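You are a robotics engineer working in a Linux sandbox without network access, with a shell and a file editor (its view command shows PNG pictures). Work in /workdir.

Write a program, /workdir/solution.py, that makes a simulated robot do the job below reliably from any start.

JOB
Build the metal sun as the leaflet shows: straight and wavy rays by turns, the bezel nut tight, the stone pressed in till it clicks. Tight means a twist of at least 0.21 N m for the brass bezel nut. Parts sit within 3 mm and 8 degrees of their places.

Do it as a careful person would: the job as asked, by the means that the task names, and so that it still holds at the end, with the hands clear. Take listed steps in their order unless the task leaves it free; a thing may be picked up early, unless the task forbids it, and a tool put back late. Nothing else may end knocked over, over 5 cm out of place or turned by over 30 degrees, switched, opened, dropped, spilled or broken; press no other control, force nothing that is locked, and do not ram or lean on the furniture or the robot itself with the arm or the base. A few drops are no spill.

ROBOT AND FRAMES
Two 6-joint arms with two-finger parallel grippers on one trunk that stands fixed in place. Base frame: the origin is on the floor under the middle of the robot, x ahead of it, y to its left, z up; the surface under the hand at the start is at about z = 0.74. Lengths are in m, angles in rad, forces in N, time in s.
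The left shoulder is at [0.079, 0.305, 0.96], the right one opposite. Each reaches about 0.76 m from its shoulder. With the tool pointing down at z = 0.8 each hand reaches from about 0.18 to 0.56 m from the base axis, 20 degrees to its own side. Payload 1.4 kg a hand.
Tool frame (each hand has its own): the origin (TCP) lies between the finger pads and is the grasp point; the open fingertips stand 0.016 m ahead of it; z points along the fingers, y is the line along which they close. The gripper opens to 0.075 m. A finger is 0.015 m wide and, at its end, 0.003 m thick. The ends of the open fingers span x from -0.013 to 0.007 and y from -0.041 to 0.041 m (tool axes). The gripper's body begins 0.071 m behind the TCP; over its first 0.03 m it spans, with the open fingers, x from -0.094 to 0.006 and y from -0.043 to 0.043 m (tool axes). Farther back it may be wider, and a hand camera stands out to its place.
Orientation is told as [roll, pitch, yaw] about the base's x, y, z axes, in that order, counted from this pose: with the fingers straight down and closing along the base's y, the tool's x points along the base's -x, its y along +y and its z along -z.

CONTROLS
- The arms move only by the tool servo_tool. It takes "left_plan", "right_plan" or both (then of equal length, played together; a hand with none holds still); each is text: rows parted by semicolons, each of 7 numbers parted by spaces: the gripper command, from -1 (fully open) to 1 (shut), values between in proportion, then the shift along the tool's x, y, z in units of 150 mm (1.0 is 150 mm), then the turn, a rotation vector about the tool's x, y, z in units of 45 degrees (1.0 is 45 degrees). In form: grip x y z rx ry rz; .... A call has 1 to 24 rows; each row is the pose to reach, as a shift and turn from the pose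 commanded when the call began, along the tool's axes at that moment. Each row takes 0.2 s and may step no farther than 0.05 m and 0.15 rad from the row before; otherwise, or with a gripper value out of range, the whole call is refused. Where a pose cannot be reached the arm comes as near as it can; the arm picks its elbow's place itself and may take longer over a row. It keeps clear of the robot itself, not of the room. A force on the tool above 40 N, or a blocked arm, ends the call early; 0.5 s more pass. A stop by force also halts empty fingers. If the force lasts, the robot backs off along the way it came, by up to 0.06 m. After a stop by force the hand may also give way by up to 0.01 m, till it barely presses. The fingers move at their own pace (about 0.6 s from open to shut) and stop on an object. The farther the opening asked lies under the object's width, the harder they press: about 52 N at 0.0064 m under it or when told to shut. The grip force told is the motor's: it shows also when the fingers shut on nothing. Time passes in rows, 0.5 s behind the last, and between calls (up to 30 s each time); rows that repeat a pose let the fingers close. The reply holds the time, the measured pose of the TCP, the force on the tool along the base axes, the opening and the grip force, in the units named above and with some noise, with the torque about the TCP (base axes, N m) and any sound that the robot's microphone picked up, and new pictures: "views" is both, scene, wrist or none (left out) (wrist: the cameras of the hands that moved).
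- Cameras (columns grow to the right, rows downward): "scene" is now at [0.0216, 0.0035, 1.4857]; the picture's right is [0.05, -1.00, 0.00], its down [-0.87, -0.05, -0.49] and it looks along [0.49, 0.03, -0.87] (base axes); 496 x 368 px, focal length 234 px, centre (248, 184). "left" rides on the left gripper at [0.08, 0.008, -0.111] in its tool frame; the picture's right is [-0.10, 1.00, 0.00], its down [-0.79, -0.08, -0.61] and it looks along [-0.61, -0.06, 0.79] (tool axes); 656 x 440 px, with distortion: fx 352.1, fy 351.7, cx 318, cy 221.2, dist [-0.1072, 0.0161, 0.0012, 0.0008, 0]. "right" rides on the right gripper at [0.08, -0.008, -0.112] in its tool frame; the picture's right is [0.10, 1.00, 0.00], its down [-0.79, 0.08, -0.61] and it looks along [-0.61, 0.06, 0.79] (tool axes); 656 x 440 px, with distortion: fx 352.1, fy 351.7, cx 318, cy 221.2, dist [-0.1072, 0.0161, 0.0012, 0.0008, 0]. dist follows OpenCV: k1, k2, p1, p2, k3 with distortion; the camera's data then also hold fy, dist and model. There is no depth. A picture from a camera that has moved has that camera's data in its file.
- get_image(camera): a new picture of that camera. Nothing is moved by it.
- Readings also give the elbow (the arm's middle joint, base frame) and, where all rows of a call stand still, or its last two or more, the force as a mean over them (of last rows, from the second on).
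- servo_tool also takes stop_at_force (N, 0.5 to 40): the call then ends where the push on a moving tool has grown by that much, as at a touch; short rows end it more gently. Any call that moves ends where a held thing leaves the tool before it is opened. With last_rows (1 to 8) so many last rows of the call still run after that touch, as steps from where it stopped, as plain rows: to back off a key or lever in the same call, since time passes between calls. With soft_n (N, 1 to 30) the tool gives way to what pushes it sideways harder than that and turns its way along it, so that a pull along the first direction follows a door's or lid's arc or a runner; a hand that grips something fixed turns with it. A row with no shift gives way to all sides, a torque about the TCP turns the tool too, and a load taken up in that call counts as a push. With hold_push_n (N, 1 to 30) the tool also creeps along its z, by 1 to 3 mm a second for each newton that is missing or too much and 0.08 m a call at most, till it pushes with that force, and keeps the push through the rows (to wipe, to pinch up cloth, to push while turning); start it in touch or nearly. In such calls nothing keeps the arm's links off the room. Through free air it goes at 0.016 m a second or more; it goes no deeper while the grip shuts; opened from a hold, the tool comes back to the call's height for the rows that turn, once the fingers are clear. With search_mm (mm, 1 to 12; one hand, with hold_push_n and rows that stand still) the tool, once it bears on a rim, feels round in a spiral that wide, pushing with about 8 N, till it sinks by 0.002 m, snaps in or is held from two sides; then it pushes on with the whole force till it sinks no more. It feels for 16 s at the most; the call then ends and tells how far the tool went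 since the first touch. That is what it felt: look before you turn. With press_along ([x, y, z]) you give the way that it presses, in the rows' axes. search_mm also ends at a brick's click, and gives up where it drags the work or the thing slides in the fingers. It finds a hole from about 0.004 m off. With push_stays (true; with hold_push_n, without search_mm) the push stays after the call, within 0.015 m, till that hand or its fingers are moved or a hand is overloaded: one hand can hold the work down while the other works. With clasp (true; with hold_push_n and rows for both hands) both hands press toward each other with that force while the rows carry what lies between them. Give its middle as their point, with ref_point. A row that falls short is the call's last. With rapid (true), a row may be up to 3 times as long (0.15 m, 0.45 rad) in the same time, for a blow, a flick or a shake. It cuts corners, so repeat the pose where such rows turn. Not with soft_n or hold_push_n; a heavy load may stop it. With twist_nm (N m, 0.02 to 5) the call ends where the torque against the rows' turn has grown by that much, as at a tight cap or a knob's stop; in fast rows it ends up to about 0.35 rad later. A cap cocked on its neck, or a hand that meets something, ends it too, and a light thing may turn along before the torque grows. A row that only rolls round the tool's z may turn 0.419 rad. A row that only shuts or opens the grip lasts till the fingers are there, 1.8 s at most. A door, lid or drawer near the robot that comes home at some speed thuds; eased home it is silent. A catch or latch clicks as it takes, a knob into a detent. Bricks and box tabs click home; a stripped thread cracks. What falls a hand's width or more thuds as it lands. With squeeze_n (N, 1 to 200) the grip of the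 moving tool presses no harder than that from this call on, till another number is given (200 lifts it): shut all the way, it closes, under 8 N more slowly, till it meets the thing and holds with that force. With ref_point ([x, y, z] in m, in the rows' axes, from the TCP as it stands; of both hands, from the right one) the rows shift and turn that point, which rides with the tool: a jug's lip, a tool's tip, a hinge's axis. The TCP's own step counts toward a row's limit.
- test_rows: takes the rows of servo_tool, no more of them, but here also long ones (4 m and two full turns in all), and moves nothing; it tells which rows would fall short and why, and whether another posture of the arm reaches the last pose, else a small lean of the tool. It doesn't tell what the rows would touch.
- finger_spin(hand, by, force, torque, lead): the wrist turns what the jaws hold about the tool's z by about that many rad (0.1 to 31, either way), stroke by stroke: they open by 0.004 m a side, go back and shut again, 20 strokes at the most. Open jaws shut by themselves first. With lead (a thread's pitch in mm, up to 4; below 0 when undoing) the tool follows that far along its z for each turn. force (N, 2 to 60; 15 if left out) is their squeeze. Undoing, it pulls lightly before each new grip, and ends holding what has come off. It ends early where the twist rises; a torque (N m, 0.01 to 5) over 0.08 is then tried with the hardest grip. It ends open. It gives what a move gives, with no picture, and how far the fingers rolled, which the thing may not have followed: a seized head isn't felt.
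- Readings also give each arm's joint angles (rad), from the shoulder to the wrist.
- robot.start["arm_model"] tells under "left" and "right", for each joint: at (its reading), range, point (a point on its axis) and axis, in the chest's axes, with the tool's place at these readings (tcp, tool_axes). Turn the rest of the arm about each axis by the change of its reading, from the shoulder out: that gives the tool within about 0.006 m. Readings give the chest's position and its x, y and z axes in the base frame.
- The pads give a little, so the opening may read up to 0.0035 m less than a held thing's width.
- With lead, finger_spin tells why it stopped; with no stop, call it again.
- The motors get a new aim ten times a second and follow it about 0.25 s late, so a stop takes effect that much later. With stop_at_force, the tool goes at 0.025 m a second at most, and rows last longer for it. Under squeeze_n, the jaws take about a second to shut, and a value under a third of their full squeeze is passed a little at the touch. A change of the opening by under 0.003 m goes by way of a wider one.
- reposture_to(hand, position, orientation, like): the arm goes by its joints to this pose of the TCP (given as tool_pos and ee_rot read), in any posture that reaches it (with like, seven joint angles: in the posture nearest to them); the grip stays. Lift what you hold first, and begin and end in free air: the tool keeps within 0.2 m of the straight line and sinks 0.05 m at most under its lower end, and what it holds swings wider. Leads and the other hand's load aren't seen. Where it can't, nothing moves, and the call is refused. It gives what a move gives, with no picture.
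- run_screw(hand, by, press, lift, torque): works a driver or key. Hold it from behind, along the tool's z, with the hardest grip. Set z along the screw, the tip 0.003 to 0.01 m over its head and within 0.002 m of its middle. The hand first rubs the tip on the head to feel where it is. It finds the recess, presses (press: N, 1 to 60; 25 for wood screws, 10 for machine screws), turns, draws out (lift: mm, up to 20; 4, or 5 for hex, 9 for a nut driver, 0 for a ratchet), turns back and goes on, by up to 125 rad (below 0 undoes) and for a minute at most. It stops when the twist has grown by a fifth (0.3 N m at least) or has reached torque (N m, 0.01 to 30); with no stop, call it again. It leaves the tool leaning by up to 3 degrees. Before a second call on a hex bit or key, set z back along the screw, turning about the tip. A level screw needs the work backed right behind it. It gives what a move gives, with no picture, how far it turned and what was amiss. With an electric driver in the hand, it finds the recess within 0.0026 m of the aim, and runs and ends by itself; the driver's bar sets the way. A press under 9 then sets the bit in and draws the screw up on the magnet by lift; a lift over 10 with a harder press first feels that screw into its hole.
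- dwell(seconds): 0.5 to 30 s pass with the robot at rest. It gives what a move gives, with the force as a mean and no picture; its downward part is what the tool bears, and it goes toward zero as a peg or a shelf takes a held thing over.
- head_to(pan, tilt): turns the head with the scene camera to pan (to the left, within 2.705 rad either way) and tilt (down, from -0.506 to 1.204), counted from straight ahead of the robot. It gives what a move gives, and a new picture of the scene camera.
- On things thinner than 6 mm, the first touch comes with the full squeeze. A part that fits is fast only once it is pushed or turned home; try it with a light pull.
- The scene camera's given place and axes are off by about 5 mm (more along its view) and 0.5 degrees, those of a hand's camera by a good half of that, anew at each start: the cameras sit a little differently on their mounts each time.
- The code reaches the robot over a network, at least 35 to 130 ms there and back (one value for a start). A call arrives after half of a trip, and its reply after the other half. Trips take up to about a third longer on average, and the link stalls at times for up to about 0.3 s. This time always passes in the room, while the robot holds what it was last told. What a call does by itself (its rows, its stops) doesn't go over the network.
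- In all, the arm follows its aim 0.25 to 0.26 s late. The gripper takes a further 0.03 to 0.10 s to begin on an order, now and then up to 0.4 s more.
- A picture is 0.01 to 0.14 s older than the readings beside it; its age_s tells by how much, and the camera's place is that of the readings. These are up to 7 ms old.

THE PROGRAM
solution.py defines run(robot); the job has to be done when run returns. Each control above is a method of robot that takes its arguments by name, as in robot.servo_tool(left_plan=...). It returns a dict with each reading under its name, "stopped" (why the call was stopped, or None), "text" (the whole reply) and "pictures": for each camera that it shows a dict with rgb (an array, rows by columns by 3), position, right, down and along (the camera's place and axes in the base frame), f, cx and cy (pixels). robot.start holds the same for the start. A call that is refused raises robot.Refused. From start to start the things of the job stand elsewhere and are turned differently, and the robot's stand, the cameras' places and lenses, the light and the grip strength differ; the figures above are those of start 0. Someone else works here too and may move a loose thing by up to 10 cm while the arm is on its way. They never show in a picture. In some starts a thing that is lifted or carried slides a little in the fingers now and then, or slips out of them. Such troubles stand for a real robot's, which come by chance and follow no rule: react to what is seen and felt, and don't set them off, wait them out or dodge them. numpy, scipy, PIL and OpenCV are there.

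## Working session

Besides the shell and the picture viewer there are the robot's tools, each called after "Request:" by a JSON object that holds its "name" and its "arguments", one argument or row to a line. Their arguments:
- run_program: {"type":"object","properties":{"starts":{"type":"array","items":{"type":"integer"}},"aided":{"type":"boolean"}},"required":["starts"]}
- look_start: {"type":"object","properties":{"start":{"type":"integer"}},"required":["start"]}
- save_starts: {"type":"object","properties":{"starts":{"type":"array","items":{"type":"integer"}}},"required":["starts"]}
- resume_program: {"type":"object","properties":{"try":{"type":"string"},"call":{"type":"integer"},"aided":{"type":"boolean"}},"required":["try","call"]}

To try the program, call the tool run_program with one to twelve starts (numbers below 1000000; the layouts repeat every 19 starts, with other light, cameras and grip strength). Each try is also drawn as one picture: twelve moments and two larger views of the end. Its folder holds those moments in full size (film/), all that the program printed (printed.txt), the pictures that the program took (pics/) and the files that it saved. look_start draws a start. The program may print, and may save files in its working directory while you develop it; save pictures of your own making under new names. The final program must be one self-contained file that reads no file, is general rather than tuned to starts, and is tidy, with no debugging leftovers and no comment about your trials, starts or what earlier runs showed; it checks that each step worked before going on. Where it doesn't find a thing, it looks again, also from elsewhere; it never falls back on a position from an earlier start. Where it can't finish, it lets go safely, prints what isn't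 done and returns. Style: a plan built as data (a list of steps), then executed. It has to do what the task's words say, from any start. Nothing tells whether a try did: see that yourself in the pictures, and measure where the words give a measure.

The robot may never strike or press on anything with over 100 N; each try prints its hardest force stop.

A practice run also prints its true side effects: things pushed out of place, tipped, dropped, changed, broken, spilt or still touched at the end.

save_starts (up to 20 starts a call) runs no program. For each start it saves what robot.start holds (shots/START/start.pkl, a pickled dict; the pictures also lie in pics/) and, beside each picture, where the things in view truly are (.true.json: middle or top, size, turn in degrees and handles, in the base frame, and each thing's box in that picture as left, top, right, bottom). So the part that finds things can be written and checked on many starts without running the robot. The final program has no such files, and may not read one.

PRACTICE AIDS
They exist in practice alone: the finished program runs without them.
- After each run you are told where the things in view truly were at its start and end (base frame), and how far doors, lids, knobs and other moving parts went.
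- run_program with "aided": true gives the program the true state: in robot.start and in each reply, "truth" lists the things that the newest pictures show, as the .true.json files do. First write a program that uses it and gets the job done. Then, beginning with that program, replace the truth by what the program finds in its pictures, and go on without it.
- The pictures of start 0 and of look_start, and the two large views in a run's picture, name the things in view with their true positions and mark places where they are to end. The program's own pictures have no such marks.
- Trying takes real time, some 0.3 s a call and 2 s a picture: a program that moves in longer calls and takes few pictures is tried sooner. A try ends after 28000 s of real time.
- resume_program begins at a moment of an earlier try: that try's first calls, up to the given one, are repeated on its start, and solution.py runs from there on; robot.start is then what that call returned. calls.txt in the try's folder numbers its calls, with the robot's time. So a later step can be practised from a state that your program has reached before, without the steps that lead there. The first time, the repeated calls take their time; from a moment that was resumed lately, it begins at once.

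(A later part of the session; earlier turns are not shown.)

```bash
cd /workdir && cat build.sh && wc -l src/*.py && cat src/a_geom.py src/z_plan.py
```

```text
cd /workdir; cat src/[a-z]_*.py dbg.py $1 > solution.py; python lint.py /workdir/solution.py
   186 src/a_geom.py
   204 src/b_shapes.py
   230 src/c_vision.py
    67 src/d_calib.py
   211 src/e_hand.py
   135 src/f_see.py
   112 src/g_table.py
   271 src/h_route.py
   591 src/i_work.py
    58 src/z_plan.py
  2065 total
"""Builds the metal sun: ten rays into the hub, face plate, bezel nut and centre stone.

The head camera finds the parts roughly; the hand cameras measure them by fitting edge models.
These fits also calibrate the arms as the work goes on. The hub is first set where one arm
reaches all round it, and parts that this arm can't take are handed on over the table.
"""
import copy
import itertools
import re
from collections import Counter
from dataclasses import dataclass
from typing import Callable

import cv2
import numpy as np
from scipy import ndimage
from scipy.spatial import cKDTree
from scipy.spatial.transform import Rotation

MM = 1e-3
DEG = np.pi / 180
TABLE_Z = 0.74
SIDES = {"left": 1, "right": -1}
DOWN = np.diag([-1.0, 1.0, -1.0])


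class Failure(Exception):
    """A step could not be done."""


class OutOfSight(Failure):
    """No hand's camera can be held over a place."""


# ---------------------------------------------------------------- poses (4 x 4 matrices)

def pose(xyz=(0, 0, 0), turn=(0, 0, 0)):
    """A pose from a position and a rotation vector or matrix."""
    m = np.eye(4)
    m[:3, :3] = turn if np.ndim(turn) == 2 else cv2.Rodrigues(np.array(turn, float))[0]
    m[:3, 3] = xyz
    return m


def shift(x=0.0, y=0.0, z=0.0):
    return pose((x, y, z))


def spin(angle):
    return pose(turn=(0, 0, angle))


def on_table(xy, yaw=0.0, height=0.0):
    return pose((xy[0], xy[1], TABLE_Z + height), (0, 0, yaw))


def many_on_table(x, y, yaw):
    """Poses on the table for arrays that broadcast together."""
    x, y, yaw = np.broadcast_arrays(x, y, yaw)
    m = np.tile(shift(z=TABLE_Z), x.shape + (1, 1))
    m[..., 0, :] = np.stack([np.cos(yaw), -np.sin(yaw), 0 * x, x], -1)
    m[..., 1, :] = np.stack([np.sin(yaw), np.cos(yaw), 0 * x, y], -1)
    return m


def pointing(yaw=0.0, lean=0.0):
    """Tool axes with the fingers down, the camera looking along yaw, the tips leaning that way."""
    return spin(yaw) @ pose(turn=(0, -lean, 0)) @ pose(turn=DOWN)


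def inv(m):
    return pose(-m[:3, :3].T @ m[:3, 3], m[:3, :3].T)


def carry(m, points):
    """Points moved by a pose, or by each of many poses."""
    if m.ndim == 2:
        return np.asarray(points) @ m[:3, :3].T + m[:3, 3]
    return np.asarray(points) @ np.swapaxes(m[..., :3, :3], -1, -2) + m[..., None, :3, 3]


def as_vector(m):
    return np.r_[m[:3, 3], Rotation.from_matrix(m[:3, :3]).as_rotvec()]


def as_pose(v):
    return pose(v[:3], v[3:])


def yaw_of(m):
    return np.arctan2(m[1, 0], m[0, 0])


def wrap(angle, period=2 * np.pi):
    return (angle + period / 2) % period - period / 2


def heading(angle):
    return np.array([np.cos(angle), np.sin(angle)])


def bearing(step):
    return np.arctan2(step[..., 1], step[..., 0])


def levelled(m):
    """The pose with its tilt taken out."""
    return pose(m[:3, 3], (0, 0, yaw_of(m)))


def tilt_of(m):
    return np.arccos(np.clip(m[2, 2], -1, 1))


def norm(v):
    return np.linalg.norm(v, axis=-1)


# ---------------------------------------------------------------- arm kinematics

class Arm:
    """Forward and closed-form inverse kinematics from the robot's own arm model."""
    JOINTS = [0, 1, 3, 4, 5, 6]
    SQUARE = np.array([0, 0, np.pi / 2, 0, np.pi / 2, 0])
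    SHELF = np.array([(-1, -0.42, 0.805), (0.15, 0.42, 0.85)])              # the trunk's shelf that bears the arms
    BULK = np.array([(0.08, 0, -0.126, 0.037), (-0.033, 0, -0.053, 0.088)])  # balls round the camera and the gripper

    def __init__(self, model, chest):
        self.at = np.array(model["at"])[self.JOINTS]
        self.limits = np.array(model["range"])[self.JOINTS]
        self.points = np.array(model["point"])[self.JOINTS] + chest
        self.axes = np.array(model["axis"])[self.JOINTS]
        self.axes /= norm(self.axes)[:, None]
        tool_axes = Rotation.from_matrix(np.transpose(model["tool_axes"])).as_matrix()
        self.tool = pose(np.add(model["tcp"], chest), tool_axes)
        self.tool, self.points, self.axes = self.chain(self.SQUARE)
        self.at = self.SQUARE
        self.base = self.points[0, :2]
        self.wrist = carry(inv(self.tool), [*self.points[4, :2], self.points[5, 2]])

    def chain(self, q):
        """The tool's pose, and a point and the axis of each joint."""
        m, points, axes = np.eye(4), [], []
        for point, axis, angle in zip(self.points, self.axes, q - self.at):
            points.append(carry(m, point))
            axes.append(m[:3, :3] @ axis)
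            turn = cv2.Rodrigues(axis * angle)[0]
            m = m @ pose(point - turn @ point, turn)
        return m @ self.tool, np.array(points), np.array(axes)

    def forward(self, q):
        return self.chain(q)[0]

    def inverse(self, tools, offset=0):
        """Joint angles for one or many tool poses, and the least room left to a limit (rad)."""
        tools = np.asarray(tools)
        shoulder, elbow, bend_point, swing_point = self.points[1:5, ::2]
        upper, fore = norm(elbow - shoulder), norm(bend_point - elbow)
        rise = np.arctan2(*(bend_point - elbow)[::-1])
        w = tools[..., :3, :3] @ self.wrist + tools[..., :3, 3]
        flat = w[..., :2] - self.base
        azimuth = np.arctan2(flat[..., 1], flat[..., 0])
        c, s = np.cos(azimuth)[..., None], np.sin(azimuth)[..., None]
        out = c * tools[..., 0, :3] + s * tools[..., 1, :3]
        side = c * tools[..., 1, :3] - s * tools[..., 0, :3]
        swing = np.arcsin(np.clip(side[..., 2], -1, 1))
        pitch = np.arctan2(-tools[..., 2, 2], out[..., 2])
        roll = np.arctan2(side[..., 0], side[..., 1])
        link = swing_point[0] - bend_point[0]
        r = norm(flat) + self.base[0] - shoulder[0] - link * np.cos(pitch)
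        z = w[..., 2] - shoulder[1] + link * np.sin(pitch)
        stretch = (r * r + z * z - upper ** 2 - fore ** 2) / (2 * upper * fore)
        bend = np.arccos(np.clip(stretch, -1, 0.995))
        lift = np.pi / 2 - np.arctan2(z, r) - np.arctan2(fore * np.sin(bend), upper + fore * np.cos(bend))
        q = np.stack([azimuth * self.axes[0, 2], lift, bend + rise, pitch - lift - bend - rise + np.pi / 2,
                      np.pi / 2 + swing * self.axes[4, 2], roll * self.axes[5, 0]], -1) - offset
        room = np.minimum(q - self.limits[:, 0], self.limits[:, 1] - q).min(-1)
        return q, np.min([room, 2.5 * (0.995 - stretch), 10 * self.body_gap(tools, azimuth, lift)], axis=0)

    def body_gap(self, tools, azimuth, lift):
        """How far the hand stays from the shelf and from its own upper arm."""
        centres, radii = carry(tools, self.BULK[:, :3]), self.BULK[:, 3]
        upper = np.stack([np.cos(azimuth) * np.sin(lift), np.sin(azimuth) * np.sin(lift), np.cos(lift)], -1)
        off, upper = centres - self.points[1], upper[..., None, :]
        off = off - upper * np.maximum((off * upper).sum(-1, keepdims=True), 0)
        return (np.minimum(norm(centres - np.clip(centres, *self.SHELF)), norm(off) - 0.033) - radii).min(-1)


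# ---------------------------------------------------------------- the plan

@dataclass
class Step:
    title: str
    skill: Callable     # does the step, or raises Failure
    done: Callable      # tells whether the step is done
    arguments: tuple = ()


PLAN = [
    Step("set the hub where it can be worked on", Workshop.prepare, Workshop.ready),
    *(Step("put a %s ray into pocket %d" % (kind, pocket + 1), Workshop.add_ray, Workshop.has, (kind, pocket))
      for first, kind in enumerate(RAYS) for pocket in range(first, 10, 2)),
    Step("put the face plate on", Workshop.add_plate, lambda shop: shop.has("plate")),
    Step("start the bezel nut on the stud", Workshop.start_nut, lambda shop: shop.has("nut")),
    Step("screw the bezel nut tight", Workshop.tighten_nut, lambda shop: shop.twist > 1.3 * TIGHT),
    Step("set the stone on the bezel", Workshop.add_stone, lambda shop: shop.has("stone")),
    Step("press the stone in till it clicks", Workshop.press_stone, lambda shop: shop.pressed and shop.clicked()),
    Step("look the finished sun over", Workshop.last_look, lambda shop: shop.finished),
]
ATTEMPTS = 20


def build(shop):
    """Work on the first step that isn't done, till none is left; returns those that are left."""
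    attempts = Counter()
    while True:
        left = [step for step in PLAN if not step.done(shop, *step.arguments)]
        if not left or attempts[left[0].title] == ATTEMPTS:
            return left
        step = left[0]
        attempts[step.title] += 1
        try:
            Hand.note("=====", step.title, shop.robot.mark(shop, step.title))
            shop.recover()
            shop.survey()
            if step is next((s for s in PLAN if not s.done(shop, *s.arguments)), None):
                step.skill(shop, *step.arguments)
        except Failure as trouble:
            print("Trouble (%s): %s." % (step.title, trouble))
            Hand.note("TROUBLE", trouble)


def run(robot):
    shop = Workshop(robot)
    left = build(shop)
    for finish in shop.recover, shop.park:
        try:
            finish()
        except Failure as trouble:
            print("Trouble (getting the hands clear): %s." % trouble)
    if left:
        print("Not done: %s." % "; ".join(step.title for step in left))
    else:
        print("The sun is built: the nut is tightened with %.2f N m, and the stone has clicked." % shop.twist)
```

```bash
cd /workdir && cat src/e_hand.py
```

```text
# ---------------------------------------------------------------- hands

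class Hand:
    """One arm with its gripper and camera. Poses given to it are true poses, not readings."""
    MOUNTS = {"left": pose((0.0803, 0.0077, -0.1113), (-0.496, -0.547, 1.602)),
              "right": pose((0.0803, -0.0077, -0.1113), (-0.534, -0.484, 1.4155))}
    FULL_OPENING = 0.075
    FRICTION = np.array([4, 14, 8, 12, 10, 7]) * 1e-3   # by how much each joint trails its aim
    STIFFNESS = np.array([80, 80, 80, 40, 10, 10])      # N m for each rad beyond that

    def __init__(self, robot, side, calibration, sounds):
        self.robot, self.side, self.calibration, self.sounds = robot, side, calibration, sounds
        self.arm = Arm(robot.start["arm_model"][side], robot.start["chest position"])
        self.mount, self.mount_fits = self.MOUNTS[side], []
        self.take(robot.start)
        self.aim = self.q                         # the joint angles last commanded
        self.adrift = False                       # whether the robot's own idea of them may differ
        self.opening = self.FULL_OPENING          # the opening last commanded
        self.part = self.held = None              # what it holds, and that thing's pose in the tool frame
        self.gripped = self.grip_width = None     # that pose, and the opening, when the fingers closed
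        self.sag = np.zeros(6)                    # by how much the joints fell short in the last descents

    def take(self, reply):
        self.reply = reply
        self.sounds += re.findall("snap|click|pop", str(reply.get("heard", "")))
        self.q = np.array(reply[self.side + "_joint angles"])[Arm.JOINTS]
        self.width = reply[self.side + "_gripper_width"]
        return reply

    @property
    def tool(self):
        return self.calibration.tool(self, self.q)

    def room(self, tools):
        """Roughly how far (rad) the joints stay from their limits at these poses."""
        return self.arm.inverse(tools, self.calibration.state[self.calibration.slots[self.side]][:6])[1]

    def joints_for(self, tool):
        """The joint readings at which the tool truly has this pose."""
        reading = tool
        for _ in range(4):
            q = self.arm.inverse(reading)[0]
            reading = self.arm.forward(q) @ inv(self.calibration.tool(self, q)) @ tool
        q, room = self.arm.inverse(reading)
        if room < -0.08:
            raise Failure("a pose is out of the %s arm's reach" % self.side)
        return np.clip(q, *self.arm.limits.T)

    def play(self, aims, **options):
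        """Send aims (joint angles) as rows. A stop that the options don't ask for is a failure, as is a slip."""
        grip = np.clip(1 - 2 * self.opening / self.FULL_OPENING, -1, 1)
        for start in range(0, len(aims), 24):
            origin, batch = inv(self.arm.forward(self.aim)), aims[start:start + 24]
            rows = [as_vector(origin @ self.arm.forward(aim)) / ([0.15] * 3 + [np.pi / 4] * 3) for aim in batch]
            plan = "; ".join(" ".join("%.6f" % v for v in (grip, *row)) for row in rows)
            try:
                stopped = self.take(self.robot.servo_tool(**{self.side + "_plan": plan}, **options))["stopped"]
            except self.robot.Refused as refusal:
                raise Failure("the %s arm refused a move: %s" % (self.side, refusal))
            self.aim = self.q if stopped else batch[-1]
            self.adrift |= "out of reach" in self.reply["text"]
            if self.adrift:
                self.settle()
            if self.part and self.width < 0.6 * self.grip_width:
                raise Failure("the %s has slipped out of the fingers" % NAMES[self.part.kind])
            if stopped and not options:
                raise Failure("the %s arm was %s" % (self.side, stopped))
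            if stopped:
                return

    def settle(self):
        """Make the pose where the arm stands its new aim, since rows only count from the robot's own last aim."""
        position, orientation, joints = (self.reply[self.side + key] for key in ("_tool_pos", "_ee_rot", "_joint angles"))
        try:
            self.robot.reposture_to(hand=self.side, position=position, orientation=orientation, like=joints)
            self.aim, self.adrift = self.q, False
        except self.robot.Refused as refusal:
            print("The %s arm can't take up its aim here: %s" % (self.side, refusal))

    def strain(self, q, push, twist=0.0):
        """How far the aim has to lie beyond q for a push straight down (N) and a clockwise twist (N m)."""
        tool, points, axes = self.arm.chain(q)
        return -(np.cross(axes, tool[:3, 3] - points)[:, 2] * push + axes[:, 2] * twist) / self.STIFFNESS

    def bearing_load(self, q):
        return q + self.strain(q, -WEIGHTS[self.part.kind] if self.part else 0)

    def follow(self, path, **options):
        """Lead the joints along a path, each pushed on by what its friction holds it back."""
        aims, lead = [], np.clip(self.aim - self.bearing_load(self.q), -self.FRICTION, self.FRICTION)
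        for last, q in zip([self.q] + path, path):
            lead = np.where(np.abs(q - last) > 1e-3, np.sign(q - last) * self.FRICTION, lead)
            aim = self.bearing_load(q) + lead
            aims.append(aim if self.arm.inverse(self.arm.forward(aim))[1] > -0.02 else q)
        self.run(aims + aims[-1:], **options)

    def run(self, aims, **options):
        """Play aims, with rows put in where a step would be too long."""
        rows = [self.aim]
        for aim in aims:
            step = as_vector(inv(self.arm.forward(rows[-1])) @ self.arm.forward(aim))
            count = max(norm(step[:3]) / 0.046, norm(step[3:]) / 0.14, np.abs(aim - rows[-1]).max() / 0.15)
            rows += list(np.linspace(rows[-1], aim, int(count) + 2)[1:])
        self.play(rows[1:], **options)

    def line(self, first, last, step, bow=0.0):
        """Joint angles from first to last: the joints turn the tool, which keeps to a straight or bowed line."""
        start, end = (self.arm.forward(q)[:3, 3] for q in (first, last))
        aside = bow * np.r_[heading(bearing(end - start) + np.pi / 2), 0]
        count, path = int(max((norm(end - start) + 2 * abs(bow)) / step, np.abs(last - first).max() / 0.11)) + 1, []
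        for t in np.arange(1, count + 1) / count:
            swept = self.arm.forward(first + t * (last - first))
            wanted = pose(start + t * (end - start) + aside * np.sin(np.pi * t), swept[:3, :3])
            options = np.r_[np.linspace(swept, wanted, 9), np.linspace(wanted, shift(0.12) @ wanted, 13)]
            q, room = self.arm.inverse(options)
            path.append(q[np.where(room > 0, norm(options[:, :3, 3] - wanted[:3, 3]), np.inf).argmin()])
        return path

    def move(self, *tools, step=0.036):
        """Go through these poses, to within a few millimetres."""
        path = [self.q]
        for tool in tools:
            path += self.line(path[-1], self.joints_for(tool), step)
        self.follow(path[1:])

    def way_to(self, tool, height, bow=0.0):
        """The joints' path to a pose, with the fingertips at least this high on the way."""
        start, end = (shift(z=max(TABLE_Z + height - carry(m, [0, 0, 0.016])[2], 0)) @ m for m in (self.tool, tool))
        path = [self.q]
        if start[2, 3] > self.tool[2, 3] + 0.004 and self.room(start) > 0.02:
            path += self.line(path[-1], self.joints_for(start), 0.02)
        path += self.line(path[-1], self.joints_for(end), 0.036, bow)
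        if end[2, 3] > tool[2, 3]:
            path += self.line(path[-1], self.joints_for(tool), 0.02)
        return path[1:]

    def travel(self, tool, height=0.05):
        self.follow(self.way_to(tool, height))

    def park(self):
        """Fold the arm away, out of the head camera's view of the table."""
        rest = on_table(self.arm.base, 50 * DEG * SIDES[self.side], 0.21) @ shift(0.17) @ pointing()
        if norm(self.tool[:3, 3] - rest[:3, 3]) > 0.04:
            self.travel(rest, 0.07)
            self.settle()

    def descend(self, tool, drop=0.012, within=1.0 * MM, tries=5):
        """Come down on a pose from above, every joint from a known side, till the readings agree with it."""
        goal, above = self.joints_for(tool), self.joints_for(shift(z=drop) @ tool)
        way = np.where(goal - above < -np.array([1, 0, 0, 0, 1, 1]), -1, 1)
        run_up = way * np.maximum(way * (goal - above), 0.008)
        for _ in range(tries):
            back = [q + self.sag - 1.5 * way * self.FRICTION for q in self.line(self.q, goal - run_up, 0.025)]
            down = [goal + self.sag + way * self.FRICTION - run_up * t for t in (1, 0.75, 0.5, 0.3, 0.12, 0, 0)]
            self.run([self.bearing_load(q) for q in back + back[-1:] + down])
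            if self.tool[2, 3] > tool[2, 3] + 0.008 and self.reply[self.side + "_force"][2] > 8:
                raise Failure("the %s hand came down on something" % self.side)
            short = goal - self.q
            self.sag = np.clip(self.sag + 0.8 * short - 0.55 * np.clip(short, -0.005, 0.005), -0.05, 0.05)
            miss = as_vector(inv(shift(*tool[:3, 3])) @ self.tool @ inv(pose(turn=tool[:3, :3])))
            self.note("descend", mmdeg(miss), (self.sag * 1e3).round(0))
            if max(norm(miss[:2]), 0.5 * abs(miss[2]), 0.03 * norm(miss[3:])) < within:
                return

    def sink(self, depth):
        """Carry a descent on, straight down."""
        change, count = self.joints_for(shift(z=-depth) @ self.tool) - self.q, int(abs(depth) / 0.002) + 1
        self.play([self.aim + change * min(i / count, 1) for i in range(1, count + 2)])

    def exert(self, push, twist=0.0):
        """Strain the joints for a push straight down (N) and a clockwise twist (N m); returns the twist felt."""
        strain = self.strain(self.q, push, twist)
        aim = self.q + strain + 0.7 * np.clip(2 * strain, -self.FRICTION, self.FRICTION)
        self.run([(self.aim + aim) / 2] + [aim] * 3)
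        return self.reply[self.side + "_moment"][2]

    def screw(self, centre, angle):
        """Turn clockwise round an upright axis, bearing down lightly, till the twist rises."""
        start, axis, count = inv(shift(*centre)) @ self.tool, shift(*centre), int(angle / 0.13) + 1
        self.follow([self.joints_for(shift(z=-0.003 * min(i / 4, 1)) @ axis @ spin(-angle * i / count) @ start)
                     for i in range(1, count + 1)], twist_nm=0.16)
        return self.reply[self.side + "_moment"][2]

    def grip(self, opening):
        self.opening, self.sag = opening, np.zeros(6)
        self.play([self.aim] * 3)

    def fit_mount(self, picture, fingers):
        """Find from the open fingers' edges how the camera truly sits; it is least sure along its view."""
        def best(around, steps, reaches):
            return max((picture.fit(fingers, shift(*np.multiply(step, MM)) @ around, [3 * MM] * 3 + [0.004] * 3, reaches)
                        for step in itertools.product(*steps)), key=lambda f: f.score).pose

        nominal = self.MOUNTS[self.side]
        rough = best(inv(nominal), [(-2.5, 2.5), (-2.5, 2.5), range(-16, 17, 4)], (14, 10, 8, 6, 4, 3))
        fine = best(pose(rough[:3, 3], nominal[:3, :3].T), [[0], [0], np.arange(-3, 4) * 1.2], (6, 4, 3, 2, 1.5, 1.2))
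        self.mount_fits.append(as_vector(inv(fine) @ inv(nominal)))
        self.mount = as_pose(np.median(self.mount_fits, axis=0)) @ nominal

    def look(self):
        """A picture from this hand's camera, once the arm is at rest, with the fingers left out of it."""
        self.take(self.robot.dwell(seconds=0.5))
        picture = Picture(self.robot.get_image(camera=self.side)["pictures"][self.side])
        fingers = jaws(self.width)
        if self.width > 0.07 and len(self.mount_fits) < 5:
            self.fit_mount(picture, fingers)
        picture.camera = self.tool @ self.mount
        picture.hide(fingers, inv(self.mount))
        return picture
```

```bash
cd /workdir && cat src/i_work.py | head -330
```

```text
# ---------------------------------------------------------------- the work

TIGHT, HOLD_DOWN, STROKE = 0.21, 12.0, 2.85    # the twist asked for (N m), the push with it (N), one stroke (rad)


class Workshop:
    """What is known of the table, and the skills that change it."""

    def __init__(self, robot):
        self.robot, self.calibration, self.sounds = robot, Calibration(), []
        self.hands = [Hand(robot, side, self.calibration, self.sounds) for side in SIDES]
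        self.parts = [Part(kind) for kind in ("hub", "plate", "nut", "stone") + RAYS * 5]
        self.hub, self.plate, self.nut, self.stone = self.parts[:4]
        self.hub.fittings = self.parts[1:]
        self.offset = np.zeros(2)      # from the head camera's idea of a place to the hands'
        self.view = self.builder = None
        self.site = on_table((1, 1))   # where the sun is built; off the table till that is chosen
        self.glances = 0
        self.twist = 0.0               # how tight the nut is (N m)
        self.prepared = self.pressed = self.finished = False

    def known(self, *without):
        return [p for p in self.parts if p.pose is not None and p not in without]

    def missing(self):
        return [p for p in self.parts if p.pose is None]

    def loose(self, *kinds):
        return [p for p in self.known(self.hub) if p.place is None and p.kind in (kinds or NAMES)]

    def has(self, kind, pocket=None):
        return any(p.kind == kind and pocket in (None, pocket_of(p.place)) for p in self.hub.built)

    def ready(self):
        """Whether the hub stands where the builder can work on it."""
        at_site = self.prepared and self.hub.pose is not None and norm(self.hub.xy - self.site[:2, 3]) < 0.02
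        return at_site and not self.hub.astray or bool(self.hub.built)

    def clicked(self):
        return self.has("stone") and self.sounds[-1:] in (["snap"], ["click"])

    def router(self, *without):
        return Router(self.hands, self.view, self.known(*without))

    def use(self, hand):
        for other in self.hands:
            if other is not hand:
                other.park()
        return hand

    def park(self):
        self.use(None)

    def lose(self, part):
        part.last, part.pose, part.place, part.astray = part.last if part.pose is None else part.xy, None, None, False
        self.calibration.forget(part)

    # ---- finding the parts

    def look_at(self, xy, hand=None, turn=0.0, height=0.075):
        """Hold a hand's camera over a place; returns the hand and its picture."""
        hand = self.use(hand or min(self.hands, key=lambda h: norm(xy - h.arm.base)))
        outward, router = bearing(xy - hand.arm.base), self.router()
        stances = list(itertools.product((0, 10, 20, 28, 35), (0, 0.02))) + [(20, 0.06), (35, 0.06)]
        for (lean, short), yaw in itertools.product(stances, (turn, turn / 2, 0)):
            tool = on_table(xy, outward + yaw, height + 0.016) @ shift(-short - lean * 2.4 * MM) @ pointing(0, lean * DEG)
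            if router.room(hand, tool) > 0.08:
                hand.opening = hand.FULL_OPENING
                hand.travel(tool)
                return hand, hand.look()
        raise OutOfSight("a place on the table can't be looked at")

    def measure(self, hand, picture, part, xy, radius):
        """Measure a part where it should be; if it isn't there, it has to be sought anew."""
        if part.astray:
            spread = spread_of(part.kind, 0.003, 0.002, 0.03, 0.05)
            fit = max((picture.fit(part.shape, inv(picture.camera) @ shift(*step) @ part.pose, spread, WIDE)
                       for step in itertools.product(np.arange(-2, 3) * 0.006, repeat=2)), key=lambda f: f.merit)
            part.pose, found = picture.camera @ fit.pose, fit.share > 0.45
            Hand.note("measure astray", part.kind, mmdeg(as_vector(part.pose)), round(fit.share, 2))
        else:
            found = measure(hand, picture, part, xy, radius, [p.xy for p in self.known(part)])
        if not found:
            self.lose(part)
            raise Failure("the %s isn't where it should be" % NAMES[part.kind])

    def identify(self, spot):
        """Look closely at a spot for parts that haven't been seen yet; returns the one found there."""
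        wanted = {p.kind: p for p in self.missing() if p.last is None and p.kind in spot.kinds}
        if not wanted:
            return None
        self.glances += 1
        try:
            hand, picture = self.look_at(spot.xy, turn=(0, 1.0, -1.0)[self.glances % 3])
        except OutOfSight:
            return None
        for part in (wanted[kind] for kind in spot.kinds if kind in wanted):
            if measure(hand, picture, part, spot.xy, max(spot.size, 0.04), [p.xy for p in self.known()]):
                return part
        return None

    def seek(self, xy, radius, kinds=NAMES):
        """Look at a place from two sides for missing parts, which may lie any way up or on other parts."""
        if not any(p.kind in kinds for p in self.missing()):
            return
        self.glances += 1
        try:
            hand, first = self.look_at(xy, turn=(0.6, 0.9, 1.2)[self.glances % 3])
            pictures = first, self.look_at(xy, hand, -0.9, height=0.06)[1]
        except OutOfSight:
            return
        fresh = [p for p in self.known(*self.hub.built) if norm(p.xy - xy) < radius + 0.15]
        while fresh is not None:
            for picture in pictures:
                account_for(picture, fresh)
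            others = self.known(*self.hub.built * (self.hub.pose is None))
            found = [(*find_astray(pictures, p, xy, radius, others), p)
                     for p in {p.kind: p for p in self.missing() if p.kind in kinds}.values()]
            share, where, part = max(found, key=lambda f: f[0], default=(0, None, None))
            fresh = [self.adopt(part, where)] if share > 0.55 else None

    def adopt(self, part, where):
        """Note a part that has been found again: in its place, lying ready on the table, or astray."""
        part.pose, place = where, None if self.hub.pose is None or part is self.hub else inv(self.hub.pose) @ where
        if part.built:
            self.note_sun(levelled(where))
        elif place is not None and sits_well(part.kind, place) and self.is_due(part.kind, place):
            part.place = place if part.kind in RAYS else shift(z=place[2, 3])
        elif tilt_of(where) < 4.5 * DEG and where[2, 3] < TABLE_Z + 0.004:
            part.pose = levelled(where)
        else:
            part.astray = True
        Hand.note("ADOPT", part.kind, mmdeg(as_vector(where)), round(tilt_of(where) / DEG), "astray" * part.astray, "built" * (part.place is not None))
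        return part

    def is_due(self, kind, place):
        """Whether all that comes before this part in this place has been built in."""
        if kind in RAYS:
            pocket = pocket_of(place)
            return RAYS[pocket % 2] == kind and not self.has(kind, pocket) and self.ready()
        return {"plate": len(self.hub.built) >= 10, "nut": self.has("plate"), "stone": self.twist > TIGHT}[kind]

    def overlook(self):
        """Take in the table with the head camera, and identify the parts that haven't been seen yet."""
        self.park()
        picture = Picture(self.robot.head_to(pan=0.0, tilt=1.05)["pictures"]["scene"])
        self.view, pairs = TableView(picture, self.offset), []
        for part in self.known(*self.hub.built):
            if not self.view.shows(part):
                self.lose(part)
            else:
                pairs += [part.xy - s.xy for s in self.view.spots if s.size < 0.055 and norm(part.xy - s.xy) < 0.02]
        for spot in sorted(self.view.unexplained(self.known()), key=lambda s: s.xy[1]) + self.view.spots:
            part = self.identify(spot)
            pairs += [part.xy - spot.xy] if part else []
        self.offset = self.offset + (np.median(pairs, axis=0) if len(pairs) > 2 else 0)
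        self.view = TableView(picture, self.offset)
        Hand.note("survey", len(self.view.spots), (self.offset * 1e3).round(1), [p.kind for p in self.missing()])

    def survey(self):
        """Check that all lies where it's thought to; find what doesn't, and set right what lies astray."""
        disturbed = False
        for _ in range(12):
            self.overlook()
            if self.missing() and self.hub.built:
                disturbed = True
                self.find_sun()
            for spot in self.view.unexplained(self.known()):
                self.seek(spot.xy, min(spot.size, 0.08) + 0.025, spot.kinds)
            for part in self.missing():
                if part.pose is None and part.last is not None:
                    self.seek(part.last, 0.07)
            astray = [p for p in self.parts if p.astray]
            if not astray:
                break
            self.free(max(astray, key=lambda p: p.discs[:, 2].mean()))
        for spot in self.view.spots:
            self.seek(spot.xy, min(spot.size, 0.09) + 0.025, spot.kinds)
        for part in self.missing() * 3:
            if part.pose is None and part.last is not None:
                self.seek(part.last + 0.12 * heading(2.4 * self.glances), 0.08)
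        amiss = self.missing() + [p for p in self.parts if p.astray]
        if amiss:
            raise Failure("not found lying ready: " + ", ".join(NAMES[p.kind] for p in amiss))
        if disturbed:
            self.check()

    # ---- looking at the sun

    def note_sun(self, where):
        self.hub.pose = where
        for part in self.hub.built:
            part.pose = where @ part.place

    def find_sun(self):
        """Make sure where the sun stands, lest its rays be taken for loose ones; other parts may lie on it."""
        if self.hub.pose is not None:
            picture = self.look_at(self.hub.xy, self.builder, 0.9)[1]
            fit = fit_sun(picture, self.hub, 0.03, 0.85)
            if fit.share > 0.4:
                return self.note_sun(levelled(picture.camera @ fit.pose))
            self.lose(self.hub)
        self.seek(self.hub.last, 0.1, ["hub"])

    def track_sun(self, picture, loosely=False):
        """Note where the sun stands now; returns its pose in the camera's frame."""
        fit = fit_sun(picture, self.hub, 0.03 if loosely else 0.01, 0.65)
        if fit.share < 0.55:
            self.lose(self.hub)
            raise Failure("the sun isn't where it was")
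        self.note_sun(picture.camera @ fit.pose)
        return fit.pose

    def seating(self, picture, hub, part):
        """A built-in part's pose in the hub's frame as the picture shows it, and the share of its edges found."""
        behind, proper = [(self.hub.shape_without(part), hub)], proper_place(part.kind, part.place)
        if part.kind in RAYS:
            fit = picture.fit(part.shape, hub @ proper, spread_of(part.kind, 0.002, 0.001, 0.02, 0.04), WIDE[2:], behind)
        else:
            spread = spread_of(part.kind, 0.001 if part.kind == "stone" else 1e-5, 0.003, 0.02, 0)
            fit = max((picture.fit(part.shape, hub @ shift(z=z * MM) @ part.place, spread, FINE * 2, behind)
                       for z in (-1, 0, 1)), key=lambda f: f.score)
        Hand.note("sits", part.kind, mmdeg(as_vector(inv(proper) @ inv(hub) @ fit.pose)), round(fit.share, 2))
        return inv(hub) @ fit.pose, fit.share

    def inspect(self, turn):
        """Measure the sun from above, and how each part sits in it; returns those that don't sit well."""
        picture = self.look_at(self.hub.xy, self.builder, turn)[1]
        hub, built, amiss = self.track_sun(picture, loosely=True), self.hub.built, []
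        if built and not self.has("plate"):
            rays = Shape.joined([(p.shape, p.place) for p in built])
            hub = picture.fit(SHAPES["hub"], hub, [0.002, 0.002, 0.001, 0.005, 0.005, 0.02], FINE, [(rays, hub)]).pose
        for part in built:
            place, share = self.seating(picture, hub, part)
            enough = 0.35 if part.kind not in RAYS else 0.6 if self.has("plate") else 0.74
            if share < enough or not sits_well(part.kind, place):
                amiss.append(part)
            elif part.kind in RAYS:
                part.place = place
        self.note_sun(picture.camera @ hub)
        return amiss

    def check(self):
        """Look the sun over; what two views show out of place has to be found anew, unless it's shut in."""
        votes = Counter(self.inspect(0.9) + self.inspect(-0.9))
        votes.update(self.inspect(0) if 1 in votes.values() else [])
        amiss, top = [p for p in votes if votes[p] > 1], max(p.place[2, 3] for p in self.hub.built)
        for part in amiss:
            if part.place[2, 3] > top - 0.004:
                self.lose(part)
        if amiss:
            raise Failure("not seated: " + ", ".join(NAMES[p.kind] for p in amiss))

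    # ---- handling loose parts

    def take(self, part, grasp, where):
        """Pick a part up, unless it's no longer as planned for; `where` is its pose, turned to suit the grasp."""
        hand, turn = self.use(grasp.hand), inv(part.pose) @ where
        part.fumbles += (grasp,)
        gap = self.router(part).finger_gap(grasp.width, where @ grasp.tool)
        hand.opening = grasp.width + np.clip(gap + 0.008, 0.007, 0.018)
        hand.travel(shift(z=0.03) @ where @ grasp.tool)
        self.measure(hand, hand.look(), part, part.xy, 0.04)
        planned, where = where, part.pose @ turn if part.kind in RAYS else pose(part.pose[:3, 3], where[:3, :3])
        change = as_vector(inv(planned) @ where)
        if norm(change[:3]) > 0.014 or norm(change[3:]) > 0.2 or hand.room(where @ grasp.tool) < 0.02:
            return False
        hand.descend(where @ grasp.tool, within=1.3 * MM, tries=3)
        if (hand.tool - where @ grasp.tool)[2, 3] > MM:
            hand.sink((hand.tool - where @ grasp.tool)[2, 3])
        hand.grip(0)
        self.calibration.forget(part)
        Hand.note("take", hand.side[0], part.kind, int(grasp.lean / DEG), grasp.penalty, round(grasp.width, 4), hand.width)
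        if abs(hand.width - grasp.width + 0.0015) > (0.3 * grasp.width if part.astray else 0.003):
            self.lose(part)
            raise Failure("the fingers didn't close on the " + NAMES[part.kind])
        off_centre = (inv(hand.tool) @ where @ grasp.tool)[1, 3]
        hand.part, hand.grip_width = part, hand.width
        hand.held = hand.gripped = shift(y=-off_centre) @ inv(hand.tool) @ part.pose
        hand.move(shift(z=0.012) @ hand.tool, step=0.006)
        return True

    def holding_at(self, hand, where, tool):
        """The tool's pose that has the held part at `where`; a round part keeps the heading of `tool`."""
        if hand.part.kind not in RAYS:
            where = where @ spin(yaw_of(inv(where) @ tool @ hand.held))
        return where @ inv(hand.held)

    def carry_to(self, hand, tool):
        hand.follow(self.router(hand.part).carrying_way(hand, tool))

    def let_go(self, hand):
        hand.part = hand.held = None
        hand.grip(hand.width + 0.011)
        hand.move(shift(z=0.03) @ hand.tool, step=0.008)

    def put_down(self, hand, where, tool):
        """Set the held part on the table and look where it has come to lie."""
        part = hand.part
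        self.carry_to(hand, shift(z=0.015) @ self.holding_at(hand, where, tool))
        hand.move(shift(z=-0.003) @ self.holding_at(hand, where, tool), step=0.004)
        part.pose = levelled(hand.tool @ hand.held)
        self.let_go(hand)
        if part.astray:
            self.lose(part)
        else:
            self.measure(hand, hand.look(), part, part.xy, 0.025)

    def put_away(self, hand):
        """Set the held part down at the handiest free place, as nearly upright as the arm can hold it there."""
        part, router, grasp = hand.part, self.router(hand.part), Grasp(hand, inv(hand.held), hand.width)
        places, costs = router.free_places(part.kind, self.site[:2, 3])
        costs = costs + 10 * norm(places[:, :2, 3] - hand.tool[:2, 3]) + router.taking_cost(part.kind, places)
        handiest = costs.argsort()[:1500]
        for landing in landings(part, hand.held, hand.width):
            wheres = turns(part.kind, places[handiest]) @ landing
            total = router.costs(grasp, wheres) + costs[handiest, None]
            if np.isfinite(total).any():
                where, part.astray = wheres[np.unravel_index(total.argmin(), total.shape)], part.astray or tilt_of(landing) > 0.1
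                Hand.note("put away", part.kind, round(tilt_of(landing) / DEG), mmdeg(as_vector(where)))
                return self.put_down(hand, where, where @ grasp.tool)
        raise Failure("there is no place to put the %s down" % NAMES[part.kind])

    def recover(self):
        """Get the hands empty and clear of the table after a step has failed."""
        for hand in self.hands:
            part, hand.part = hand.part, None
            if part and part.place is None:
```

```bash
cd /workdir && cat src/i_work.py | tail -n +331
```

```text
                hand.grip(0)
                part.pose = hand.tool @ hand.held
                if hand.width > 0.6 * hand.grip_width:
                    hand.part = part
                    hand.move(shift(z=0.012) @ hand.tool, step=0.006)
                    self.put_away(hand)
                else:
                    self.lose(part)
            if hand.opening == 0:
                self.let_go(hand)

    def rake(self, part):
        """Draw a part that can't be grasped towards the robot with a fingertip."""
        hand, first, last = self.router(part).best_rake(part)
        self.measure(*self.look_at(part.xy, hand, height=0.055), part, part.xy, 0.04)
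        hand, first, last = self.router(part).best_rake(part)
        Hand.note("rake", hand.side[0], part.kind, (first[:3, 3] * 1e3).round(), (last[:3, 3] * 1e3).round(), np.arccos(-first[2, 2]) / DEG)
        self.use(hand).opening = 0
        hand.travel(shift(z=0.025) @ first)
        hand.descend(shift(z=0.003) @ first, drop=0.015, within=2.5 * MM, tries=2)
        self.calibration.forget(part)
        hand.move(first, last, step=0.006)
        back = (first - last)[:2, 3]
        hand.move(shift(*(0.01 * back / norm(back)), 0.02) @ last, step=0.008)
        near = part.xy - 0.6 * back
        self.measure(*self.look_at(near, hand), part, near, 0.05)

    def free(self, part):
        """Shift a part that can't be taken as it lies: lift it out and set it down upright, or draw it nearer."""
        far = not part.astray and np.isinf(self.router(part).taking_cost(part.kind, part.pose, crowded=True))
        grasp = None if far else self.router(part).best_pinch(part)
        if grasp is None:
            self.rake(part)
        elif self.take(part, grasp, part.pose):
            self.put_away(grasp.hand)
            part.fumbles = part.fumbles[:-1]

    def fetch(self, part, target, aside=False):
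        """Get a part into a hand that can set it on the target, or with aside only out of the site.

        Returns that hand and the planned pose of its tool.
        """
        for _ in range(10):
            router = self.router(part)
            cost, grasp, here, there, final = router.next_move(
                part, router.goal(part.kind, target, self.builder), self.site[:2, 3], aside)
            if np.isinf(cost):
                self.free(part)
            elif self.take(part, grasp, here):
                if final:
                    return grasp.hand, there @ grasp.tool
                self.put_down(grasp.hand, there, there @ grasp.tool)
                part.fumbles = ()
                self.overlook()
                if self.missing():
                    raise Failure("the %s has been moved" % NAMES[self.missing()[0].kind])
            if aside and not in_site(part, self.site[:2, 3]):
                return None
        raise Failure("the %s can't be brought to its place" % NAMES[part.kind])

    # ---- building

    def line_up(self, hand, place, tool, clear):
        """Hold the part `clear` above its place in the sun, as the camera sees both; returns its height."""
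        points = np.array([(-0.014, 0, 0), (0, 0, 0)]) * (hand.part.kind in RAYS)
        self.carry_to(hand, shift(z=clear + 0.008) @ self.holding_at(hand, self.hub.pose @ place, tool))
        for attempt in range(8):
            goal = shift(z=clear) @ self.holding_at(hand, self.hub.pose @ place, tool)
            if hand.room(goal) < -0.01:
                raise Failure("the %s can't be held over its place" % NAMES[hand.part.kind])
            if attempt:
                hand.descend(goal, within=0.6 * MM)
            picture = hand.look()
            measure_held(hand, picture)
            self.track_sun(picture)
            miss = inv(self.hub.pose @ place) @ hand.tool @ hand.held
            Hand.note("MISS", mmdeg(as_vector(miss)))
            sideways = (carry(miss, points) - points)[:, :2] * [0.65 if hand.part.kind in RAYS else 1, 1]
            if attempt and norm(sideways).max() < (0.6 + attempt / 15) * MM:
                break
        return miss[2, 3]

    def set_in(self, hand, place, tool, clear):
        """Lower the held part into its place; if it comes to rest too high, try again a little to the side.

        A ray that stays up by the hub's whole height has its shoulder on the hub, else its tab on the pocket's rim.
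        """
        outwards = 0.0
        for sideways in 0, 0, 0.9 * MM, -0.9 * MM, 0:
            height, start = self.line_up(hand, place @ shift(outwards, sideways), tool, clear), hand.tool[2, 3]
            hand.sink(height + 0.005)
            left = height - start + hand.tool[2, 3]
            Hand.note("SUNK", round(outwards * 1e3, 1), round(sideways * 1e3, 1), round(height * 1e3, 1), round((start - hand.tool[2, 3]) * 1e3, 1), hand.reply[hand.side + "_force"])
            if left < 0.003:
                return
            if hand.part.kind in RAYS:
                outwards += 1.1 * MM if left > 0.0059 else -0.7 * MM
            hand.move(shift(z=start + 0.004 - hand.tool[2, 3]) @ hand.tool, step=0.005)
        raise Failure("the %s doesn't go into its place" % NAMES[hand.part.kind])

    def confirm(self, hand, place):
        """Let go, and check that the part sits in its place."""
        hand.part.place = place
        self.note_sun(self.hub.pose)
        self.let_go(hand)
        self.check()

    def prepare(self):
        """Choose where to build, bring everything within reach, clear the site and set the hub there."""
        for _ in range(8):
            far = [p for p in self.parts if np.isinf(self.router(p).taking_cost(p.kind, p.pose, crowded=True))]
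            if not far:
                break
            self.rake(min(far, key=lambda p: p.xy[0]))
        if self.builder is None:
            self.site, self.builder = self.router(*self.parts).choose_site(self.hub, self.loose())
            Hand.note("site", self.builder.side, self.site[:2, 3])
        self.clear_site()
        if norm(self.hub.xy - self.site[:2, 3]) > 0.008:
            hand, tool = self.fetch(self.hub, self.site)
            self.put_down(hand, self.site, tool)
        for turn in 1.0, -1.0, 0:
            self.measure(*self.look_at(self.hub.xy, self.builder, turn), self.hub, self.hub.xy, 0.02)
        self.prepared = True

    def clear_site(self):
        while True:
            inside = [p for p in self.loose() if in_site(p, self.site[:2, 3])]
            if not inside:
                return
            part = min(inside, key=lambda p: self.router(p).taking_cost(p.kind, p.pose))
            self.fetch(part, self.site @ PLACES.get(part.kind, seat(0)), aside=True)

    def bring(self, part, place):
        """Get a part into the builder's hand; returns the planned pose of its tool."""
        self.site = on_table(self.hub.xy, yaw_of(self.site)) if self.hub.built else self.site
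        self.clear_site()
        return self.fetch(part, levelled(self.hub.pose) @ place)[1]

    def add_ray(self, kind, pocket):
        def effort(part):
            router = self.router(part)
            finish = router.goal(kind, levelled(self.hub.pose) @ seat(pocket), self.builder)
            direct = min(router.costs(g, part.pose) + finish(g)[0] for g in Grasp.all([self.builder], kind))
            return min(direct, 4.0) + norm(part.xy - self.hub.xy)

        tool = self.bring(min(self.loose(kind), key=effort), seat(pocket))
        from_tip = self.builder.held[0, 0] > 0    # seen from its tip, a ray seems to lie farther out than from its tab
        self.set_in(self.builder, seat(pocket) @ shift((0.2 if from_tip else -0.5) * MM), tool, 0.0095)
        self.confirm(self.builder, seat(pocket))

    def add_plate(self):
        self.set_in(self.builder, PLACES["plate"], self.bring(self.plate, PLACES["plate"]), 0.025)
        self.confirm(self.builder, PLACES["plate"])

    def over_stud(self, height, turn):
        """The builder's tool upright on the stud's axis, its fingertips this high over the table."""
        outward = bearing(self.hub.xy - self.builder.arm.base)
        return on_table(self.hub.xy, outward + turn, height + 0.016) @ pointing()

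    def start_nut(self):
        """Set the nut on the stud and turn it till a light pull shows that the thread has caught."""
        hand = self.builder
        self.bring(self.nut, PLACES["nut"])
        for _ in range(4):
            hand.sink(self.line_up(hand, PLACES["nut"], self.over_stud(0, STROKE / 2), 0.012) - THREAD + 0.003)
            self.nut.place = shift(z=THREAD - PITCH * STROKE / (2 * np.pi)) @ PLACES["nut"]
            self.note_sun(self.hub.pose)
            hand.screw(self.hub.xy, STROKE)
            hand.exert(0)
            low = hand.tool[2, 3]
            hand.exert(-6)
            rise = hand.tool[2, 3] - low
            hand.exert(0)
            Hand.note("PULL", round(rise * 1e3, 1), hand.reply[hand.side + "_force"])
            if rise < 0.0025:
                return self.let_go(hand)
            self.nut.place = None
        raise Failure("the nut doesn't catch on the stud")

    def grip_nut(self):
        """Measure how high the nut stands on the stud, and close the builder's fingers on it."""
        hand, nut = self.use(self.builder), self.nut
        hand.opening = WIDTHS["nut"] + 0.018
        hand.travel(self.over_stud(nut.place[2, 3] + 0.018, STROKE / 2), 0.04)
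        picture = hand.look()
        place, share = self.seating(picture, self.track_sun(picture, loosely=True), nut)
        if share < 0.35:
            self.lose(nut)
            raise Failure("the nut isn't on the stud")
        nut.place = shift(z=place[2, 3])
        hand.descend(self.over_stud(place[2, 3] + 0.0045, STROKE / 2), within=1.2 * MM, tries=3)
        hand.grip(0)
        if abs(hand.width - WIDTHS["nut"] + 0.0015) > 0.003:
            raise Failure("the fingers didn't close on the nut")

    def wrench(self, idle):
        """Twist the gripped nut harder and harder, with a push that keeps the sun from spinning."""
        hand, felt = self.builder, []
        hand.exert(HOLD_DOWN)
        start = hand.tool
        for twist in np.arange(0.45, 1.5, 0.06):
            felt.append(hand.exert(HOLD_DOWN, twist) - idle)
            if len(felt) > 2 and (np.mean(felt[-3:]) > 1.6 * TIGHT or norm((hand.tool - start)[:2, 3]) > 0.005):
                break
        Hand.note("TWIST", np.round(felt, 2), idle, mmdeg(as_vector(inv(start) @ hand.tool)))
        self.note_sun(shift(*(hand.tool - start)[:2, 3]) @ self.hub.pose)
        return min(np.mean(felt[-3:]), felt[-1] + 0.04)

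    def tighten_nut(self):
        """Run the nut down stroke by stroke till it resists or takes the sun along, then tighten it."""
        hand, idle, resisted = self.builder, [0.05], False
        for _ in range(24):
            before = self.hub.pose
            self.grip_nut()
            spun = abs(yaw_of(inv(before) @ self.hub.pose)) > 10 * DEG
            if (resisted or spun) and self.nut.place[2, 3] < PLACES["nut"][2, 3] + 0.003:
                self.twist = self.wrench(np.median(idle))
                resisted = self.twist > 0.5 * TIGHT
            else:
                idle.append(hand.screw(self.hub.xy, STROKE))
                resisted = bool(hand.reply["stopped"])
            hand.exert(0)
            hand.grip(WIDTHS["nut"] + 0.018)
            if self.twist > 1.3 * TIGHT:
                self.nut.place = PLACES["nut"]
                self.let_go(hand)
                return self.check()
        raise Failure("the nut doesn't get tight")

    def add_stone(self):
        hand = self.builder
        height = self.line_up(hand, PLACES["stone"], self.bring(self.stone, PLACES["stone"]), 0.008)
        self.sounds.clear()
        self.pressed = False
        hand.sink(height + 0.001)
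        self.confirm(hand, PLACES["stone"])

    def press_stone(self):
        """Press on the stone's top with shut fingertips, harder and harder till it has clicked."""
        hand, top = self.use(self.builder), PLACES["stone"][2, 3] + 0.015
        hand.opening = 0
        hand.travel(self.over_stud(top + 0.02, 0))
        self.track_sun(hand.look(), loosely=True)
        hand.descend(self.over_stud(top + 0.007, 0), within=0.8 * MM)
        hand.sink(0.007)
        for push in range(4, 25, 4):
            hand.exert(push)
            Hand.note("  press", push, hand.reply[hand.side + "_force"])
            if self.clicked() and push >= 12:
                break
        hand.exert(0)
        self.let_go(hand)
        self.pressed = True
        if not self.clicked():
            self.check()
            raise Failure("the stone hasn't clicked")

    def last_look(self):
        self.check()
        self.finished = True
```

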